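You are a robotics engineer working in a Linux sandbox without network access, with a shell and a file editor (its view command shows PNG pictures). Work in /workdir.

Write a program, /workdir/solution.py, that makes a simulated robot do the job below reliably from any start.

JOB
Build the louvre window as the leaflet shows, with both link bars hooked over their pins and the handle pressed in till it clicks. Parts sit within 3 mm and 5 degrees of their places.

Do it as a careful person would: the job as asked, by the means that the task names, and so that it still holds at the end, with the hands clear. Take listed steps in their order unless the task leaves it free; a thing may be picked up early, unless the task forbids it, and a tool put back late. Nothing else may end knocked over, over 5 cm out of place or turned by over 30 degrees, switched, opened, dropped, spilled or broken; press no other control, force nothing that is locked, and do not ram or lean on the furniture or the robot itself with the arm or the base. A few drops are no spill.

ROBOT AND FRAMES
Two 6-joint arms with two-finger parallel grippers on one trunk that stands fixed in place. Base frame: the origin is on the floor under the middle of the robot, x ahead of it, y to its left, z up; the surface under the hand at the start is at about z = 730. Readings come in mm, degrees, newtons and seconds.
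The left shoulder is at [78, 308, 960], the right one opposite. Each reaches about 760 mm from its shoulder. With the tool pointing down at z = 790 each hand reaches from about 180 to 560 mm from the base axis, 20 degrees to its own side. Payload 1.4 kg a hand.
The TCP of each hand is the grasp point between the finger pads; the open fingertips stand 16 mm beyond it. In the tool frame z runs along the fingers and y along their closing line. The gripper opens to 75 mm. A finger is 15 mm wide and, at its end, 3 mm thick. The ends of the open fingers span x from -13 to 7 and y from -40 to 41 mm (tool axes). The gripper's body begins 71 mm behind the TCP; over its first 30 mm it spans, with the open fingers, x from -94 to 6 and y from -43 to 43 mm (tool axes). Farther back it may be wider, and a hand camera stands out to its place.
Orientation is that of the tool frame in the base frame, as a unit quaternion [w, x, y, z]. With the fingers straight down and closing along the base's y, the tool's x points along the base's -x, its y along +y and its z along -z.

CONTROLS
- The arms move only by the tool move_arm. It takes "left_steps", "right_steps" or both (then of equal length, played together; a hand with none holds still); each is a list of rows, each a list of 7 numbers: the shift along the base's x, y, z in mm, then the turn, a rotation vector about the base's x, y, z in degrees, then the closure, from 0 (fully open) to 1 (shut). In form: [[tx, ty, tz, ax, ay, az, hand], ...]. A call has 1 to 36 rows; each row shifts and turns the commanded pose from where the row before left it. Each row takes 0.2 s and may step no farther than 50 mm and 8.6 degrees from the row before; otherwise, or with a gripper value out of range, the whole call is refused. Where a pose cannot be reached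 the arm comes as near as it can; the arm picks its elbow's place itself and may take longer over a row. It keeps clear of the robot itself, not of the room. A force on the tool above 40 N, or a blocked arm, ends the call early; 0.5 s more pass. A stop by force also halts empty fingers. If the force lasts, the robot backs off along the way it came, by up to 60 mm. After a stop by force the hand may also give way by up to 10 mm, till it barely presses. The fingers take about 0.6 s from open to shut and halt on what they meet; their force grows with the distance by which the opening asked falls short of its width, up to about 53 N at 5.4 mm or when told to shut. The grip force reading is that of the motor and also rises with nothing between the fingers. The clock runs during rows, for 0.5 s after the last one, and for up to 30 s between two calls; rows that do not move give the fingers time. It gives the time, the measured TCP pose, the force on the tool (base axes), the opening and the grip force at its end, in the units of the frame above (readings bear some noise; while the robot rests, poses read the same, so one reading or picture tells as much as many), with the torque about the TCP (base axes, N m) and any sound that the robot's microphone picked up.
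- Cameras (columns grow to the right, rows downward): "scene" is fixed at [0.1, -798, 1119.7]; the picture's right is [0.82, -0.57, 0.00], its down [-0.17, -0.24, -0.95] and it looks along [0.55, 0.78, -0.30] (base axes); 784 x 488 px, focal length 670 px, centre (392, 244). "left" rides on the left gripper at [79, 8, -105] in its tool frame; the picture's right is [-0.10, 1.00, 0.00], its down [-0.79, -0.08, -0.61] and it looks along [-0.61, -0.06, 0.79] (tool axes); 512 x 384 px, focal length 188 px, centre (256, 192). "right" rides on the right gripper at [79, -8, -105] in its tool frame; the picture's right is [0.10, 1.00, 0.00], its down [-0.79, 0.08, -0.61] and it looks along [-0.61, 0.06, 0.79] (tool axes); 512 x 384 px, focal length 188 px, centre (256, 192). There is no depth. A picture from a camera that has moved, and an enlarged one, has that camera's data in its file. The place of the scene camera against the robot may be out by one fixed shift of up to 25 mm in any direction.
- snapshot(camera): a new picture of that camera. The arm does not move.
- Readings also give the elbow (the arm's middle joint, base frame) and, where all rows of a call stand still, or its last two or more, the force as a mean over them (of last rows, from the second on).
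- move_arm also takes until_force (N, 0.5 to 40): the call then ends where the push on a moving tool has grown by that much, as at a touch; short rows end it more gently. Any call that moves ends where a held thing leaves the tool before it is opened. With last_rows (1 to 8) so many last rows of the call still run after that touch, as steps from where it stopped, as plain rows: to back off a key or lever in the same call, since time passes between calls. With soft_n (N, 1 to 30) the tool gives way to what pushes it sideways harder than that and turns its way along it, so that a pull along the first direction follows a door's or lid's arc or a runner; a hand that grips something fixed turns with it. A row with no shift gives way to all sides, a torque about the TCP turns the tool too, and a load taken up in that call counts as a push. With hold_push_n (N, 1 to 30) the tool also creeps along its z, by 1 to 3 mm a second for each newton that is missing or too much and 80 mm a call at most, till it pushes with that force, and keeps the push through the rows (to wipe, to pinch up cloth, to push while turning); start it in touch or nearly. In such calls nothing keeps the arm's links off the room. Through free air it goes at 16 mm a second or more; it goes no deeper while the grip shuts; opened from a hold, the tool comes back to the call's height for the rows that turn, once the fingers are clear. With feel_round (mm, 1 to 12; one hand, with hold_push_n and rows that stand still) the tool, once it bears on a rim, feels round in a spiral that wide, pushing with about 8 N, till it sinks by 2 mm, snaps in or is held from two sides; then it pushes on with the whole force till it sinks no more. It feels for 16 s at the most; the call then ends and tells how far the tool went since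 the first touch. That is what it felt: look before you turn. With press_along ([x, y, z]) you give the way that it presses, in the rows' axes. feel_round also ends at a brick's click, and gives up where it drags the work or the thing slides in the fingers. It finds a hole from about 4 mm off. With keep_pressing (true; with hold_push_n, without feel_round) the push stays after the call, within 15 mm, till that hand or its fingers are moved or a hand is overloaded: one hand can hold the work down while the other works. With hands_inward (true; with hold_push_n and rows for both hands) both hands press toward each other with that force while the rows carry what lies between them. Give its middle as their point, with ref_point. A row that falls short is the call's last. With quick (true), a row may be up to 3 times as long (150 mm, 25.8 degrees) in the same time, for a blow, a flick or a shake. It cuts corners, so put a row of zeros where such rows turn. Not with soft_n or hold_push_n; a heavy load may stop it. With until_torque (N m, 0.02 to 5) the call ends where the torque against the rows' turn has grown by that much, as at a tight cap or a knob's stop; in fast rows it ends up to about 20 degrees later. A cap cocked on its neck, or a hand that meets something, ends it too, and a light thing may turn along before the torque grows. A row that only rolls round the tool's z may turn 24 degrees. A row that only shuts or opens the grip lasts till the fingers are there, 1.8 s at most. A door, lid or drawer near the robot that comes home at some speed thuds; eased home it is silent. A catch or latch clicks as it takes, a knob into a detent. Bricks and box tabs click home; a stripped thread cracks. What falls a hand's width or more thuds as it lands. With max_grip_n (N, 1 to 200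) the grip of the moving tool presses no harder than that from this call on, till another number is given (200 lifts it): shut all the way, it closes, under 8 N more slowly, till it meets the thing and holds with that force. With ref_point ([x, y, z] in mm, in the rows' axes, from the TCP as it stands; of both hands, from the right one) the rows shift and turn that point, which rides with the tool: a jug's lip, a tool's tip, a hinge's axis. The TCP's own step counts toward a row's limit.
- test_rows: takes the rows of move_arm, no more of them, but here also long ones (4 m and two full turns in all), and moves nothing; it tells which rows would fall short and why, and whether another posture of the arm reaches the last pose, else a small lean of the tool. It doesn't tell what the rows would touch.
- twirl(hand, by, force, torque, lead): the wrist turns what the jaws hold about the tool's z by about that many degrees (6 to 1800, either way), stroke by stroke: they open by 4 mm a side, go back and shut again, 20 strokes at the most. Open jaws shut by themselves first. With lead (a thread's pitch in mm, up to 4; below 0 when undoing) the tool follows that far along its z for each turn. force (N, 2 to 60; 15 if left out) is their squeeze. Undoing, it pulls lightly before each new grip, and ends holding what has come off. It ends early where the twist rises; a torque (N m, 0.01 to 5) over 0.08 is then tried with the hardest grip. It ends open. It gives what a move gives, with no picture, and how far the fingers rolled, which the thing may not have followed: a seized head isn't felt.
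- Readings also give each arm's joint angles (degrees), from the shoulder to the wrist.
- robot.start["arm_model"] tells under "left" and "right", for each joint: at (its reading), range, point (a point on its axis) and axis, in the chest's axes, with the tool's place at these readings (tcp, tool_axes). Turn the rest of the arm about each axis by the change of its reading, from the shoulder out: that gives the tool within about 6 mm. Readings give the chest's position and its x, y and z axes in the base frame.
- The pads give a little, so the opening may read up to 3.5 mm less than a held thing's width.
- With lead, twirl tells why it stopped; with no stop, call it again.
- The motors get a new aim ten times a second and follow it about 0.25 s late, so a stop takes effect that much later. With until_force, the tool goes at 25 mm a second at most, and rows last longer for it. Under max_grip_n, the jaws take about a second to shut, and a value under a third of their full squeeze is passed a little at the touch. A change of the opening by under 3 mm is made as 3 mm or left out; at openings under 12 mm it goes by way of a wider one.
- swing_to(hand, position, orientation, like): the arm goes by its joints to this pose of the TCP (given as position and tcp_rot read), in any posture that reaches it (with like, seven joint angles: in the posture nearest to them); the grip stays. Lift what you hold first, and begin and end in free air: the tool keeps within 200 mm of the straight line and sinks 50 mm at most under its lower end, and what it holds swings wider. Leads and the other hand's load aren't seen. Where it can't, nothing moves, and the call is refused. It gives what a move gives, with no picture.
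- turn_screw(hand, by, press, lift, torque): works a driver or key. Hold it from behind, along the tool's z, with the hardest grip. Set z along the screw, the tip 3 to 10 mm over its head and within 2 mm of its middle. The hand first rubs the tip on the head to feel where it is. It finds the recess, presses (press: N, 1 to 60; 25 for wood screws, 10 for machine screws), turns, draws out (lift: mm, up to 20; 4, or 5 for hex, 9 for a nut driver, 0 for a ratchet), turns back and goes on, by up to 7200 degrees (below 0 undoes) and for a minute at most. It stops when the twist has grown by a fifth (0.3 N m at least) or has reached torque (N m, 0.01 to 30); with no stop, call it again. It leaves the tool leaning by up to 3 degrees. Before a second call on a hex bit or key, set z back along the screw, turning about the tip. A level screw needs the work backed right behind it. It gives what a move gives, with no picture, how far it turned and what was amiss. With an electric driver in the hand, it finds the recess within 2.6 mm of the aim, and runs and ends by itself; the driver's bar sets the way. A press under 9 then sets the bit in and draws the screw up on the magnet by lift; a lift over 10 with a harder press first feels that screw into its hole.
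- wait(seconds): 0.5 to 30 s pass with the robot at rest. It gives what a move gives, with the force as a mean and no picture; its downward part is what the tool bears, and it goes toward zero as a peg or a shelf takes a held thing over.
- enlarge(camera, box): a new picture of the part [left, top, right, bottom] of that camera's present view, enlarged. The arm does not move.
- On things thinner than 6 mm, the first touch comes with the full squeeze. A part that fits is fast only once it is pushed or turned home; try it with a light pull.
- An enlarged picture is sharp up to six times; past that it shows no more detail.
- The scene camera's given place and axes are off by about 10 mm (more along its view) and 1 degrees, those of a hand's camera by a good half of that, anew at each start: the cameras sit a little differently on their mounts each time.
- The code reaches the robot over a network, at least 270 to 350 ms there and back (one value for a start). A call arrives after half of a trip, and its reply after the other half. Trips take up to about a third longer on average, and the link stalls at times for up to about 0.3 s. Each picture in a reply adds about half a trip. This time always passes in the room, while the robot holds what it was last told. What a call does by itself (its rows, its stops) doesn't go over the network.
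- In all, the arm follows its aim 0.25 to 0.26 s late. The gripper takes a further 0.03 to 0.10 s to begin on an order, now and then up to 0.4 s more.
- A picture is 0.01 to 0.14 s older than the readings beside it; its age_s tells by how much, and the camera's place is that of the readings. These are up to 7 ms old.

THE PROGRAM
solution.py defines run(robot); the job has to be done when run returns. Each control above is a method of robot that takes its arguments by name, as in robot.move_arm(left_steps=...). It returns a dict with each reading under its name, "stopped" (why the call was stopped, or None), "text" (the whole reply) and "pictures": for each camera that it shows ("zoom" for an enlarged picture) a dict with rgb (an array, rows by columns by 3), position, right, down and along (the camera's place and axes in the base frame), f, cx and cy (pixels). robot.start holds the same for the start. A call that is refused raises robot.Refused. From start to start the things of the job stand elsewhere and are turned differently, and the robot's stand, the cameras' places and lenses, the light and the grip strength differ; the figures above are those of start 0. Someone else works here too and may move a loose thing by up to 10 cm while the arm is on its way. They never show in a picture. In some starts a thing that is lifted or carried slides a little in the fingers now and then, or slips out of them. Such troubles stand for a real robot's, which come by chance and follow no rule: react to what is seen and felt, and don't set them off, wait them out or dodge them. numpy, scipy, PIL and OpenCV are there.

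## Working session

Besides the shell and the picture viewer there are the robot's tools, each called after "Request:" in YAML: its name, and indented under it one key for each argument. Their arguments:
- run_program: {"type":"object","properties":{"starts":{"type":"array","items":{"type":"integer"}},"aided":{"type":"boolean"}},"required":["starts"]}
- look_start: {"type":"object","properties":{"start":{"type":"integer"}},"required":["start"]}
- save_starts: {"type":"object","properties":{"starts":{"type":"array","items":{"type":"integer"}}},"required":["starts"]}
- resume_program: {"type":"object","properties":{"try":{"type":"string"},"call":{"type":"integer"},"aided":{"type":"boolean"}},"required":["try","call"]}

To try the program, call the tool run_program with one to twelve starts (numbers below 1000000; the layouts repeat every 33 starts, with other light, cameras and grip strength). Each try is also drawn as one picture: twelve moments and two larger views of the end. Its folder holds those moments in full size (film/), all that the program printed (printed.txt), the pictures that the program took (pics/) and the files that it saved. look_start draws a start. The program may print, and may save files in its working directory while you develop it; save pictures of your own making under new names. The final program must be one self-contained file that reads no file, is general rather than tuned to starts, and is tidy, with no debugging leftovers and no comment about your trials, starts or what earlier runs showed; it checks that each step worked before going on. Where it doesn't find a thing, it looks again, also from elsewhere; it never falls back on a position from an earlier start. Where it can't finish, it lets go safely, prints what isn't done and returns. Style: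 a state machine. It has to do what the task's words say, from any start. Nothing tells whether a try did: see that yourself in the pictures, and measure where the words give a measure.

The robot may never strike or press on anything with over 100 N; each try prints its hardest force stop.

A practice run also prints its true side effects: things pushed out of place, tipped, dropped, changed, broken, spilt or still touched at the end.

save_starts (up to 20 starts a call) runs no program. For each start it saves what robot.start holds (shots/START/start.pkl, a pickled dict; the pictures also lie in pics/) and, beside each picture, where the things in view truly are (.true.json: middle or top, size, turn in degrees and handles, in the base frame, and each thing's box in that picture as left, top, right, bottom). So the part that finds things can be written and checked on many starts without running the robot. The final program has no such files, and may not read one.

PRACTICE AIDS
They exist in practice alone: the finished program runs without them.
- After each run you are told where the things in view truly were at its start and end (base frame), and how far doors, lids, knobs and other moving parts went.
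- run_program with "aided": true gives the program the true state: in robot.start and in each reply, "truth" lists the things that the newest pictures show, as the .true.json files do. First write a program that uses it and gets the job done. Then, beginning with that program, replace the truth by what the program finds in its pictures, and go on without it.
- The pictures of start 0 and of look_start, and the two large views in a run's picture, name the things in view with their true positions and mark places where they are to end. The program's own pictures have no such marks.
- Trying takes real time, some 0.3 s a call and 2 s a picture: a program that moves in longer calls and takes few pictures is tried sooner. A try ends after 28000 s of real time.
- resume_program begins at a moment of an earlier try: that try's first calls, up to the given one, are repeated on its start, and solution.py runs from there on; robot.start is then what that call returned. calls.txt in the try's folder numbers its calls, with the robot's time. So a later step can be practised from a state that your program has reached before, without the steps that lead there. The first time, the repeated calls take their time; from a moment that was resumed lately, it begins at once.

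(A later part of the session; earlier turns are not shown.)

```bash
cd /workdir && wc -l src/*.py && cat build.py && ls
```

```text
   251 src/a_geometry.py
   100 src/b_models.py
   176 src/c_arm.py
   413 src/d_vision.py
   334 src/e_motion.py
   252 src/f_scene.py
   197 src/g_plans.py
   188 src/h_skills.py
    77 src/i_machine.py
  1988 total
"""python build.py [final] [extra.py]: concatenates src/*.py into solution.py (dev lines end with #DEV)."""
import sys,glob
def text(final=False,extra=()):
    s=''.join(open(f).read() for f in sorted(glob.glob('/workdir/src/[a-z]_*.py')))
    if final: s=''.join(l for l in s.splitlines(True) if not l.rstrip().endswith('#DEV'))
    else: s='import sys; sys.path.insert(0,"/workdir/dev"); import dbg\n'+s
    return s.rstrip()+'\n'+''.join('\n\n'+open(f).read() for f in extra)
if __name__=='__main__':
    open('/workdir/solution.py','w').write(text('final' in sys.argv,[a for a in sys.argv[1:] if a.endswith('.py')]))
build.py
dev
pics
probe1.py
probe2.py
probe3.py
probe4.py
probe5.py
runs
shots
solution.py
src
start0
tmp
```

```bash
cd /workdir && cat src/a_geometry.py src/b_models.py
```

```text
"""Builds the louvre window: six clips, three slats, two link bars and the handle, in the leaflet's order.

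The hand cameras find the frame, and every sight of it also calibrates the arms. Each part is found by fitting
its model to the pictures, picked up, passed from hand to hand where reach or grip call for it, lined up by
eye and pressed home. Lengths are in mm, angles in degrees; a pose is a 4 x 4 matrix in the base frame.
"""
import collections
import copy
import functools
import itertools
import re

import cv2
import numpy as np
from scipy.sparse.csgraph import dijkstra
from scipy.spatial import ConvexHull
from scipy.spatial.distance import cdist
from scipy.spatial.transform import Rotation
from scipy.special import expit

TABLE = 730.0
UP = np.array([0.0, 0.0, 1.0])


class Setback(Exception):
    """A step did not work; the state machine decides how to go on."""


# ---------------------------------------------------------------- geometry

def norm(v):
    return np.linalg.norm(v, axis=-1)


def unit(v):
    v = np.asarray(v, float)
    return v / (norm(v)[..., None] + 1e-12)


def pose(R=np.eye(3), p=(0, 0, 0)):
    T = np.zeros(np.broadcast_shapes(np.shape(R)[:-2], np.shape(p)[:-1]) + (4, 4))
    T[..., :3, :3], T[..., :3, 3], T[..., 3, 3] = R, p, 1
    return T


def shift(x, y, z):
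    return pose(p=np.stack(np.broadcast_arrays(x, y, z), -1))


def turn(axis, degrees):
    """Turns about "x", "y" or "z", as poses."""
    k, a = "xyz".index(axis), np.radians(degrees)
    i, j = (k + 1) % 3, (k + 2) % 3
    T = np.zeros(np.shape(a) + (4, 4))
    T[..., k, k] = T[..., 3, 3] = 1
    T[..., i, i] = T[..., j, j] = np.cos(a)
    T[..., j, i], T[..., i, j] = np.sin(a), -np.sin(a)
    return T


def inv(T):
    R = np.swapaxes(T[..., :3, :3], -1, -2)
    return pose(R, -(R @ T[..., :3, 3:])[..., 0])


def put(T, points):
    """Points given in the axes of a pose (or of several), in the outer axes."""
    points = np.asarray(points, float)
    origin = T[..., :3, 3] if points.ndim == 1 else T[..., None, :3, 3]
    return points @ np.swapaxes(T[..., :3, :3], -1, -2) + origin


def nudge(T, step, about=None):
    """The pose shifted by step[:3] and turned by the rotation vector step[3:]."""
    step = np.asarray(step, float)
    about = T[..., :3, 3] if about is None else about
    R = Rotation.from_rotvec(step[..., 3:].reshape(-1, 3), degrees=True).as_matrix().reshape(step.shape[:-1] + (3, 3))
    return pose(R @ T[..., :3, :3], about + (R @ (T[..., :3, 3] - about)[..., None])[..., 0] + step[..., :3])


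def gap(A, B):
    """The step that nudges B onto A."""
    R = A[..., :3, :3] @ np.swapaxes(B[..., :3, :3], -1, -2)
    spin = Rotation.from_matrix(R.reshape(-1, 3, 3)).as_rotvec(degrees=True).reshape(R.shape[:-1])
    return np.concatenate([A[..., :3, 3] - B[..., :3, 3], spin], -1)


def heading(z, x, p=(0, 0, 0)):
    """Poses with this z axis whose x axis is as near to x as it can be."""
    z = unit(z)
    y = unit(np.cross(z, x))
    return pose(np.stack(np.broadcast_arrays(np.cross(y, z), y, z), -1), p)


def grid(*axes):
    """All combinations of the given values, as one array for each."""
    return [a.ravel().astype(float) for a in np.meshgrid(*axes, indexing="ij")]


def block(x, y, z):
    return np.stack(grid(x, y, z), -1)


def rod(axis, centre, rings, sides=24):
    """Corners of a round body along "x" or "z"; rings are (place on the axis, radius)."""
    a = np.arange(sides) * 2 * np.pi / sides
    corners = np.vstack([np.c_[centre[0] + r * np.cos(a), centre[1] + r * np.sin(a), np.full(sides, h)]
                         for h, r in rings])
    return corners[:, [2, 0, 1]] if axis == "x" else corners


def beads(a, b, radius, spacing=None):
    """Balls (x, y, z, radius) in a row from a to b."""
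    count = int(np.ceil(norm(np.subtract(b, a)) / (spacing or radius))) + 1
    return np.c_[np.linspace(a, b, count), np.full(count, radius)]


def carry(T, balls):
    centres = put(T, balls[..., :3])
    return np.concatenate([centres, np.broadcast_to(balls[..., 3:], centres.shape[:-1] + (1,))], -1)


def spiral(count):
    """Directions spread evenly over the sphere."""
    z, a = np.linspace(-1, 1, 2 * count + 1)[1::2], np.arange(count) * np.pi * (3 - np.sqrt(5))
    return np.c_[np.sqrt(1 - z ** 2) * np.cos(a), np.sqrt(1 - z ** 2) * np.sin(a), z]


DIRECTIONS = spiral(240)


class Shape:
    """A body made of convex solids, with points along its edges and along lines drawn on its faces.

    Boxes and balls stand for it where clearances are reckoned; its spots show its colour from any side.
    """

    def __init__(self, solids, spacing, lines=(), boxes=None, balls=None, colour=None, spots=None):
        self.solids, self.balls = [np.asarray(corners, float) for corners in solids], balls
        self.colour, self.spots = colour, spots
        self.boxes = np.array([[np.min(c, 0), np.max(c, 0)] for c in boxes or self.solids])
        self.corners = block(*np.c_[self.boxes[:, 0].min(0), self.boxes[:, 1].max(0)])
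        self.centre = self.corners.mean(0)
        self.radius = norm(np.vstack(self.solids) - self.centre).max()
        self.planes, rows = [], []
        for k, corners in enumerate(self.solids):
            hull = ConvexHull(corners)
            faces = hull.equations
            self.planes.append(faces[np.unique(faces.round(5), axis=0, return_index=True)[1]])
            for i, (triangle, neighbours) in enumerate(zip(hull.simplices, hull.neighbors)):
                for corner, j in enumerate(neighbours):
                    cosine = faces[i, :3] @ faces[j, :3]
                    if j > i and cosine < 0.99999:
                        a, b = corners[np.delete(triangle, corner)]
                        rows += self.along(a, b, spacing, faces[i, :3], faces[j, :3], cosine > 0.9, k)
        for line, normal in lines:
            for a, b in zip(line[:-1], line[1:]):
                rows += self.along(np.array(a, float), np.array(b, float), spacing / 2, normal, normal, False, -1)
        rows = np.array(rows)
        points, one, two = rows[:, :3], rows[:, 6:9], rows[:, 9:12]
        buried = self.holds(points + 0.05 * unit(one + two))
        for a, b in ((one, two), (two, one)):
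            beside = points + 0.05 * unit(b - a * np.sum(a * b, 1, keepdims=True))
            buried |= self.holds(beside - 0.05 * a) & ~self.holds(beside + 0.05 * a) & (rows[:, 13] >= 0)
        rows = rows[~buried]
        self.points, self.tangents, self.normals = rows[:, :3], rows[:, 3:6], rows[:, 6:12].reshape(-1, 2, 3)
        self.round, self.solid, self.length = rows[:, 12] > 0, rows[:, 13].astype(int), rows[:, 14]

    @staticmethod
    def along(a, b, spacing, one, two, is_round, solid):
        length = norm(b - a)
        n = max(1, round(length / spacing))
        return [[*(a + (b - a) * (i + 0.5) / n), *unit(b - a), *one, *two, is_round, solid, length / n]
                for i in range(n)]

    def holds(self, points):
        return np.any([(points @ E[:, :3].T + E[:, 3] < 0).all(1) for E in self.planes], 0)

    def hides(self, eye, points):
        """Which of the points the body hides from the eye."""
        hidden, rays = np.zeros(len(points), bool), points - eye
        end = 1 - 0.3 / norm(rays)
        for E in self.planes:
            slope = rays @ E[:, :3].T
            t = -(E[:, :3] @ eye + E[:, 3] + 0.02) / np.where(np.abs(slope) < 1e-9, 1e-9, slope)
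            hidden |= np.where(slope < 0, t, 0).max(1, initial=0) < np.minimum(np.where(slope < 0, 9, t).min(1), end)
        return hidden

    def seen(self, eye):
        """The edge points that the eye sees, and which of them lie on a rim."""
        facing = np.einsum("nj,nkj->nk", eye - self.points, self.normals) > 0
        rim = facing[:, 0] != facing[:, 1]
        index = np.flatnonzero(np.where(self.round, rim, facing.any(1)))
        index = index[~self.hides(eye, self.points[index])]
        return index, rim[index]

    def aspects(self):
        """For each direction: points spread over the edges seen from there, the way across each, and if it is outermost."""
        rows = []
        for direction in DIRECTIONS:
            eye = self.centre + direction * max(250, 2 * self.radius)
            index, _ = self.seen(eye)
            points, rays = self.points[index], unit(self.points[index] - eye)
            across = np.cross(self.tangents[index], rays)
            length = self.length[index] * norm(across)
            across = unit(across) * np.where(np.sum(across * self.normals[index].sum(1), 1) < 0, -1, 1)[:, None]
            outer = ~self.hides(eye, points + 2 * across + 0.5 * self.radius * rays)
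            way = np.cumsum(length * np.where(outer, 1, 0.4))
            rows.append(np.c_[points, across, outer][np.searchsorted(way, np.linspace(0, way[-1], 145)[1::2])])
        return np.array(rows, np.float32)


class Thing:
    """A shape at a pose. A part notes how well it was seen, its failed picks, and its place in the frame once seated."""

    def __init__(self, shape, T):
        self.shape, self.T, self.merit, self.failures, self.seat = shape, T, 0.0, 0, None

    @property
    def centre(self):
        return put(self.T, self.shape.centre)

    @property
    def balls(self):
        return carry(self.T, self.shape.balls)

    @property
    def corners(self):
        return put(self.T, self.shape.corners)

    def distance(self, points):
        """How far the points lie outside the thing's boxes."""
        local, least = np.moveaxis(put(inv(self.T), points), -1, 0).astype(np.float32, order="C"), np.inf
        for low, high in self.shape.boxes.astype(np.float32):
            x, y, z = (np.maximum(a - along, along - b) for a, along, b in zip(low, local, high))
            outside = np.sqrt(np.maximum(x, 0) ** 2 + np.maximum(y, 0) ** 2 + np.maximum(z, 0) ** 2)
            least = np.minimum(least, outside + np.minimum(np.maximum(np.maximum(x, y), z), 0))
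        return least

    def clearance(self, balls, most=30.0):
        """The least distance to each set of balls, up to a bound."""
        flat, corners = balls.reshape(-1, 4), self.corners
        near = np.flatnonzero(flat[:, 2] - flat[:, 3] < corners[:, 2].max() + most)
        for k in (1, 0):
            near = near[np.abs(flat[near, k] - corners[:, k].mean()) < np.ptp(corners[:, k]) / 2 + flat[near, 3] + most]
        room = np.full(balls.shape[:-2], most, float)
        np.minimum.at(room.reshape(-1), near // balls.shape[-2], self.distance(flat[near, :3]) - flat[near, 3])
        return room


# ---------------------------------------------------------------- the parts, each in its own axes

JAMB, SOCKET_X, SOCKET_PITCH, FRAME_TOP = 107.0, 119.0, 88.0, 44.0
BUSH, BUSH_TOP = (139.0, -44.0), 62.0
PIN_Z, NOTCH_TOP, BAR_X, HANDLE_Z, BOSS = 76.0, 17.0, 115.3, 40.0, (92.0, 0.0)


def loop(x, y, z):
    return [(x[0], y[0], z), (x[1], y[0], z), (x[1], y[1], z), (x[0], y[1], z), (x[0], y[0], z)], UP


def frame_shape():
    """Origin on the table under its middle, +x toward the jamb with the bush."""
    high = (0, FRAME_TOP)
    solids = [block((s * 128, s * 150), (-153, 153), high) for s in (-1, 1)]
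    solids += [block((-128, 128), (s * 135, s * 153), high) for s in (-1, 1)]
    solids += [block((s * 110, s * 128), (-135, 135), high) for s in (-1, 1)]
    solids += [rod("z", BUSH, [(FRAME_TOP, 9.5), (BUSH_TOP, 9.5)])]
    lines = [loop((x - 4, x + 4), (y - 8, y + 8), FRAME_TOP)
             for x in (-SOCKET_X, SOCKET_X) for y in (-SOCKET_PITCH, 0, SOCKET_PITCH)]
    lines += [([(s * 128, -135, FRAME_TOP), (s * 128, 135, FRAME_TOP)], UP) for s in (-1, 1)]
    hole = rod("z", BUSH, [(BUSH_TOP, 5)], 12)
    return Shape(solids, 8, lines + [(np.vstack([hole, hole[:1]]), UP)])


def frame_marks():
    """Pairs of spots at the height of the frame's top, the first lighter than the second, with their weights."""
    rows = [(x, y + side, x, y, 4) for x in (-SOCKET_X, SOCKET_X) for y in (-SOCKET_PITCH, 0, SOCKET_PITCH)
            for side in (-22, 22)]
    for s, t in itertools.product((-1, 1), np.linspace(-1, 1, 8)):
        rows += [(s * 143, t * 140, s * 157, t * 140, 1), (s * 117, t * 115, s * 103, t * 115, 1),
                 (t * 140, s * 146, t * 140, s * 160, 1), (t * 95, s * 142, t * 95, s * 128, 1)]
    rows = np.array(rows, float)
    return np.c_[np.vstack([rows[:, :2], rows[:, 2:4]]), np.full(2 * len(rows), FRAME_TOP)], rows[:, 4]


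def clip_shape():
    """Origin at the foot, z up the channel, +x toward the tongue and the pin."""
    solids = [block((-16.5, 2.5), (s * 3, s * 6), (3.5, 84)) for s in (-1, 1)]
    solids += [np.vstack([block((-16.5, 2.5), (s * 3, s * 6), [84]), block((-16.5, 2.5), (s * 5.5, s * 6), [90])])
               for s in (-1, 1)]
    solids += [block((-0.5, 2.5), (-3, 3), (3.5, 90)), block((-16.5, 2.5), (-6, 6), (0, 3.5)),
               block((2.5, 16), (-8, 8), (40, 50)),
               np.vstack([block((8, 16), (-8, 8), (18, 40)), block((10, 14), (-6, 6), [14])]),
               *(rod("x", (0, PIN_Z), [(a, r), (b, r)], 16) for a, b, r in ((2.5, 5, 5), (5, 11.5, 3), (11.5, 14, 5)))]
    boxes = [block((-16.5, 2.5), (-6, 6), (0, 90)), block((2.5, 16), (-8, 8), (14, 50)),
             block((2.5, 14), (-5, 5), (71, 81))]
    balls = [beads((x, 0, 5), (x, 0, 85), 6.3) for x in (-11, -3)] + [beads((9, 0, 20), (9, 0, 43), 8.5), (9, 0, 76, 6)]
    spots = np.vstack([block((-12, -2), [0], np.linspace(5, 85, 8)), block([12], [0], (22, 33, 45))])
    return Shape(solids, 3, boxes=boxes, balls=np.vstack(balls), colour="dark", spots=spots)


def slat_shape():
    """Origin in the middle of the lower edge, x along it."""
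    x, z = grid(np.linspace(-101, 101, 25), np.linspace(4, 96, 12))
    return Shape([block((-105.5, 105.5), (-2.5, 2.5), (0, 100))], 6, balls=np.c_[x, 0 * x, z, 0 * x + 4],
                 colour="green", spots=block(np.linspace(-100, 100, 9), [0], (30, 65, 99)))


def bar_shape():
    """Origin in the middle of the notched edge, x along it."""
    stops = np.array([-111.2, -SOCKET_PITCH, 0, SOCKET_PITCH, 111.2])
    teeth = [np.vstack([block((a + 3.2, b - 3.2), (-2, 2), (4.5, NOTCH_TOP)), block((a + 6, b - 6), (-2, 2), [0])])
             for a, b in zip(stops[:-1], stops[1:])]
    balls = np.vstack([beads((-105, 0, z), (105, 0, z), 3.5, 7) for z in (3.5, 12, 20.5)])
    return Shape([block((-108, 108), (-2, 2), (NOTCH_TOP, 24)), *teeth], 4, boxes=[block((-108, 108), (-2, 2), (0, 24))],
                 balls=balls, colour="gleaming", spots=block(np.linspace(-105, 105, 22), [0], [24]))


def handle_shape():
    """Origin at the end of the shank, z toward the grip."""
    solids = [rod("z", (0, 0), rings) for rings in ([(0, 4), (35, 4)], [(35, 4.5), (41, 8), (70, 8.8), (79, 6)])]
    balls = np.vstack([beads((0, 0, 4), (0, 0, 36), 4.2), beads((0, 0, 44), (0, 0, 71), 9)])
    return Shape(solids, 3, balls=balls, colour="dark", spots=block((-3, 3), (-3, 3), (43, 53, 63, 74)))


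def tray_shape():
    """Origin on the table, x toward the boss that holds the handle."""
    spots = list(itertools.product((-90, -30, 30), (-32, 32)))
    pockets = [block((x - 11.5, x + 11.5), (y - 14, y + 14), (6, 18)) for x, y in spots]
    return Shape([block((-108, 115), (-50, 50), (0, 6)), *pockets, rod("z", BOSS, [(6, 12), (22, 12)])], 5,
                 [loop((x - 6.5, x + 6.5), (y - 9.5, y + 9.5), 18) for x, y in spots],
                 colour="orange", spots=block(np.linspace(-100, 107, 8), (-43, 0, 43), [6]))


def leaflet_shape():
    """A board that leans back; origin in the middle of its foot, x away from the reader."""
    x, y = grid(np.linspace(8, 124, 5), np.linspace(-196, 196, 8))
    steps = [block((z / 2, 195), (-210, 210), (z, z + 14)) for z in range(0, 255, 14)]
    return Shape([np.vstack([block((0, 2), (-210, 210), [0]), block((132, 134), (-210, 210), [265])])], 10,
                 boxes=steps, colour="pale", spots=np.c_[x, y, 2 * x])


CLIP, SLAT, BAR, HANDLE, TRAY = clip_shape(), slat_shape(), bar_shape(), handle_shape(), tray_shape()
FRAME, LEAFLET = frame_shape(), leaflet_shape()
RACKS = {BAR: Shape([block((x - 10, x + 10), (-20, 20), (0, 14)) for x in (-45, 45)], 20),
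         SLAT: Shape([block((x - 14, x + 14), (-28, 28), (0, 40)) for x in (-65, 65)], 20)}
FRAME_MARKS, FRAME_WEIGHTS = frame_marks()
```

```bash
cd /workdir && cat src/c_arm.py
```

```text
# ---------------------------------------------------------------- the arms

UPPER_ARM, FOREARM, WRIST, ELBOW_BEND = 264.0, 252.24, 73.9, 13.76
WRIST_TO_TCP = np.array([44.0, 0.0, 166.3])
JOINT_LOW = np.array([-148, -88, 2, -88, 2, -118.0])
JOINT_HIGH = np.array([173, 118, 175, 88, 178, 118.0])
STIFFNESS = np.array([80, 80, 80, 10, 10, 10.0])
FULL_OPENING = 75.0
FINGER_Z = (-50, -42, -32, -26, -13, -6, 16)
FINGER_BACK = (-100, -80, -55, -48, -33, -27, -7)
FINGER_THICKNESS = (24, 20, 15, 12, 8.5, 7, 3)
LINK_BALLS = (beads((0, 0, 60), (0, 0, UPPER_ARM), 42),
              beads((0, 0, 0), (0, 0, FOREARM - 40), 46),
              np.vstack([beads((0, 0, 0), (0, 0, WRIST), 38), beads((-25, 0, WRIST), (-70, 0, WRIST), 37)]))
PALM_BALLS = np.vstack([beads((-44, 0, -100), (-44, 0, -170), 32), beads((0, 0, -125), (70, 0, -125), 8)]
                       + [beads((-84, y, -68), (-10, y, -68), 20) for y in (-24, 0, 24)] + [(88, y, -122, 19) for y in (-8, 8)])


def finger_balls():
    """Balls that fill the finger on the tool's +y side, with its pad at y = 0."""
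    rows, z = [], 14.3
    while z > FINGER_Z[0]:
        r = np.interp(z, FINGER_Z, FINGER_THICKNESS) / 2
        rows.append(beads((6.5 - r, r, z), (np.interp(z, FINGER_Z, FINGER_BACK) + 1.3 * r, r, z), r + 0.3, 2 * r))
        z -= 1.9 * r
    rib = beads((3, 0, -8), (3, 0, -64), 4.5, 8)
    rib[:, 1] = np.interp(rib[:, 2], FINGER_Z, FINGER_THICKNESS) - 3
    return np.vstack([*rows, rib, beads((-4, 12, -58), (-88, 12, -58), 13, 21)])


def fingertips(opening):
    """The ends of both fingers, in the tool's axes."""
    tip = np.vstack([block((-4.5, 5.5), (0, 2.5), [15.1]), block((-17, 6.5), (0, 4.8), [0])]) + [0, opening / 2, 0]
    shape = Shape([tip, tip * [1, -1, 1]], 1)
    shape.length = shape.length * (shape.points[:, 2] > 1)
    return shape


FINGER_BALLS = finger_balls()


def hand_balls(opening):
    """The gripper and its camera as balls in the tool's axes, for one opening or several."""
    finger = FINGER_BALLS + np.multiply.outer(opening, [[0, 0.5, 0, 0]])
    palm = np.broadcast_to(PALM_BALLS, np.shape(opening) + PALM_BALLS.shape)
    return np.concatenate([finger, finger * [1, -1, 1, 1], palm], -2)


def camera_pose(picture):
    axes = np.array([picture["right"], picture["down"], picture["along"]]).T
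    return pose(Rotation.from_matrix(axes).as_matrix(), picture["position"])


class Arm:
    """One arm: its kinematics, the errors of its readings, and what it holds.

    Plans are made in true joint angles; the motors' readings differ from those by an offset and a sag.
    The errors are: six joint offsets, the sag of two wrist joints, five for the base and six for the camera.
    """

    def __init__(self, side, start):
        self.side, self.sign = side, 1 if side == "right" else -1
        self.drawn_base = shift(60, -300 * self.sign, start["chest position"][2])
        self.errors = np.zeros(19)
        self.held, self.closure = None, 0.0
        self.read(start)
        self.aim = self.motors.copy()
        self.lens = start["pictures"][side]
        self.drawn_mount = inv(self.fk(self.motors, self.drawn_base)) @ camera_pose(self.lens)

    def base(self, errors=None):
        return nudge(self.drawn_base, (self.errors if errors is None else errors)[..., 8:13] @ np.eye(5, 6))

    def links(self, q, base=None):
        """Poses of the upper arm, forearm, wrist and tool."""
        q = np.moveaxis(q, -1, 0)
        base = self.base() if base is None else base
        upper = base @ turn("z", self.sign * q[0]) @ shift(20, 0, 0) @ turn("y", q[1])
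        fore = upper @ shift(0, 0, UPPER_ARM) @ turn("y", q[2] - ELBOW_BEND)
        wrist = fore @ shift(0, 0, FOREARM) @ turn("y", q[3] + ELBOW_BEND)
        roll = turn("x", self.sign * (q[4] - 90)) @ turn("z", self.sign * q[5])
        return upper, fore, wrist, wrist @ shift(0, 0, WRIST) @ roll @ shift(*WRIST_TO_TCP)

    def fk(self, q, base=None):
        return self.links(q, base)[3]

    def ik(self, T, margin=2.0):
        """Joint angles for tool poses; NaN where the arm can't get there with this many degrees to spare."""
        T = inv(self.base()) @ T
        wrist = put(T, -WRIST_TO_TCP)
        azimuth = np.degrees(np.arctan2(wrist[..., 1], wrist[..., 0]))
        M = turn("z", -azimuth) @ T
        pitch = np.arctan2(M[..., 0, 2], M[..., 2, 2]) % (2 * np.pi)
        out = norm(wrist[..., :2]) - 20 - WRIST * np.sin(pitch)
        up = wrist[..., 2] - WRIST * np.cos(pitch)
        cosine = (out ** 2 + up ** 2 - UPPER_ARM ** 2 - FOREARM ** 2) / (2 * UPPER_ARM * FOREARM)
        bend = np.arccos(np.clip(cosine, -1, 1))
        lift = np.arctan2(out, up) - np.arctan2(FOREARM * np.sin(bend), UPPER_ARM + FOREARM * np.cos(bend))
        q = np.degrees(np.stack([self.sign * np.radians(azimuth), lift, bend, pitch - lift - bend,
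                                 self.sign * np.arcsin(np.clip(-M[..., 1, 2], -1, 1)),
                                 self.sign * np.arctan2(M[..., 1, 0], M[..., 1, 1])], -1))
        q += [0, 0, ELBOW_BEND, -ELBOW_BEND, 90, 0]
        return np.where((self.room(q) > margin)[..., None], q, np.nan)

    def room(self, q):
        """Degrees left to the nearest joint limit, or to a nearly straight elbow."""
        motors = q - self.errors[:6]
        limits = np.minimum(motors - JOINT_LOW, JOINT_HIGH - motors).min(-1)
        return np.minimum(limits, (motors[..., 2] - ELBOW_BEND - 14) / 2)

    def gravity(self, q):
        """Rough torques (N m) of the arm's weight on its joints."""
        a, b, c = (np.radians(q[..., 1:k].sum(-1) - bend) for k, bend in ((2, 0), (3, ELBOW_BEND), (4, 0)))
        side = np.radians(q[..., 4] - 90)
        wrist = np.sin(c) * (0.96 + 0.48 * np.cos(side))
        elbow = wrist + 5.1 * np.sin(b)
        return np.stack([0 * a, elbow + 8.2 * np.sin(a), elbow, wrist, -0.48 * np.sin(side) * np.cos(c), 0 * a], -1)

    def deflection(self, q, errors=None):
        """True joint angles less the motors' readings."""
        errors = self.errors if errors is None else errors
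        return errors[..., :6] + errors[..., 6:8] @ np.eye(6)[3:5] * self.gravity(q)

    def friction(self, q):
        """Degrees by which each joint trails its command."""
        return [0.2, 0.25, 0.2, 0.3, 0.3, 0.3] + np.abs(self.gravity(q)) * [0, 0.06, 0.03, 0, 0, 0]

    def yielding(self, q, force, point):
        """Degrees by which the commands have to lead the joints for a force (N) at a point that rides with the tool."""
        tool = self.fk(q)[..., None, :, :]
        moved = self.fk(q[..., None, :] + 0.01 * np.eye(6)) @ inv(tool) @ pose(p=point)[..., None, :, :]
        levers = np.degrees(moved[..., :3, 3] - point[..., None, :]) / 10
        return np.degrees(levers @ force / STIFFNESS)

    def mount(self, errors=None):
        return self.drawn_mount @ nudge(np.eye(4), (self.errors if errors is None else errors)[..., 13:])

    def camera(self, motors, errors=None):
        return self.fk(motors + self.deflection(motors, errors), self.base(errors)) @ self.mount(errors)

    @property
    def q(self):
        return self.motors + self.deflection(self.motors)

    @property
    def tool(self):
        return self.fk(self.q)

    def read(self, reply):
        """Takes over the readings; the finer pose reading sharpens the joint angles."""
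        q = np.delete(reply[self.side + "_joint angles"], 2)
        axes = Rotation.from_quat(np.roll(reply[self.side + "_tcp_rot"], -1)).as_matrix()
        T, trust = self.fk(q, self.drawn_base), np.array([1, 1, 1, 1.6, 1.6, 1.6]) / 0.1
        J = gap(self.fk(q + 0.01 * np.eye(6), self.drawn_base), T).T * trust[:, None] / 0.01
        miss = gap(pose(axes, reply[self.side + "_position"]), T) * trust
        self.motors = q + np.linalg.solve(J.T @ J + np.eye(6) / 0.04 ** 2, J.T @ miss)
        self.opening = reply[self.side + "_width"]
        self.force = np.array(reply.get(self.side + "_mean force", reply[self.side + "_contact_force"]))
        if self.held:
            self.held.T = self.tool @ self.grip

    def balls(self, q, opening):
        """Upper arm, forearm, wrist and hand as balls, in this order."""
        return np.concatenate([carry(T, balls) for T, balls in
                               zip(self.links(q), [*LINK_BALLS, hand_balls(opening)])], -2)

    def own_room(self, q, balls):
        """The least distance from the wrist, the hand and its load to the arm's own base, upper arm and forearm."""
        upper, fore = (T[..., None, :3, 3] for T in self.links(q)[:2])
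        balls, room = balls[..., len(LINK_BALLS[0]) + len(LINK_BALLS[1]):, :], np.inf
        for a, b in ((self.base()[:3, 3] - 100 * UP, upper), (upper, fore)):
            share = np.clip(np.sum((balls[..., :3] - a) * unit(b - a), -1) / norm(b - a), 0, 1)
            room = np.minimum(room, (norm(balls[..., :3] - a - share[..., None] * (b - a)) - balls[..., 3]).min(-1) - 51)
        return room
```

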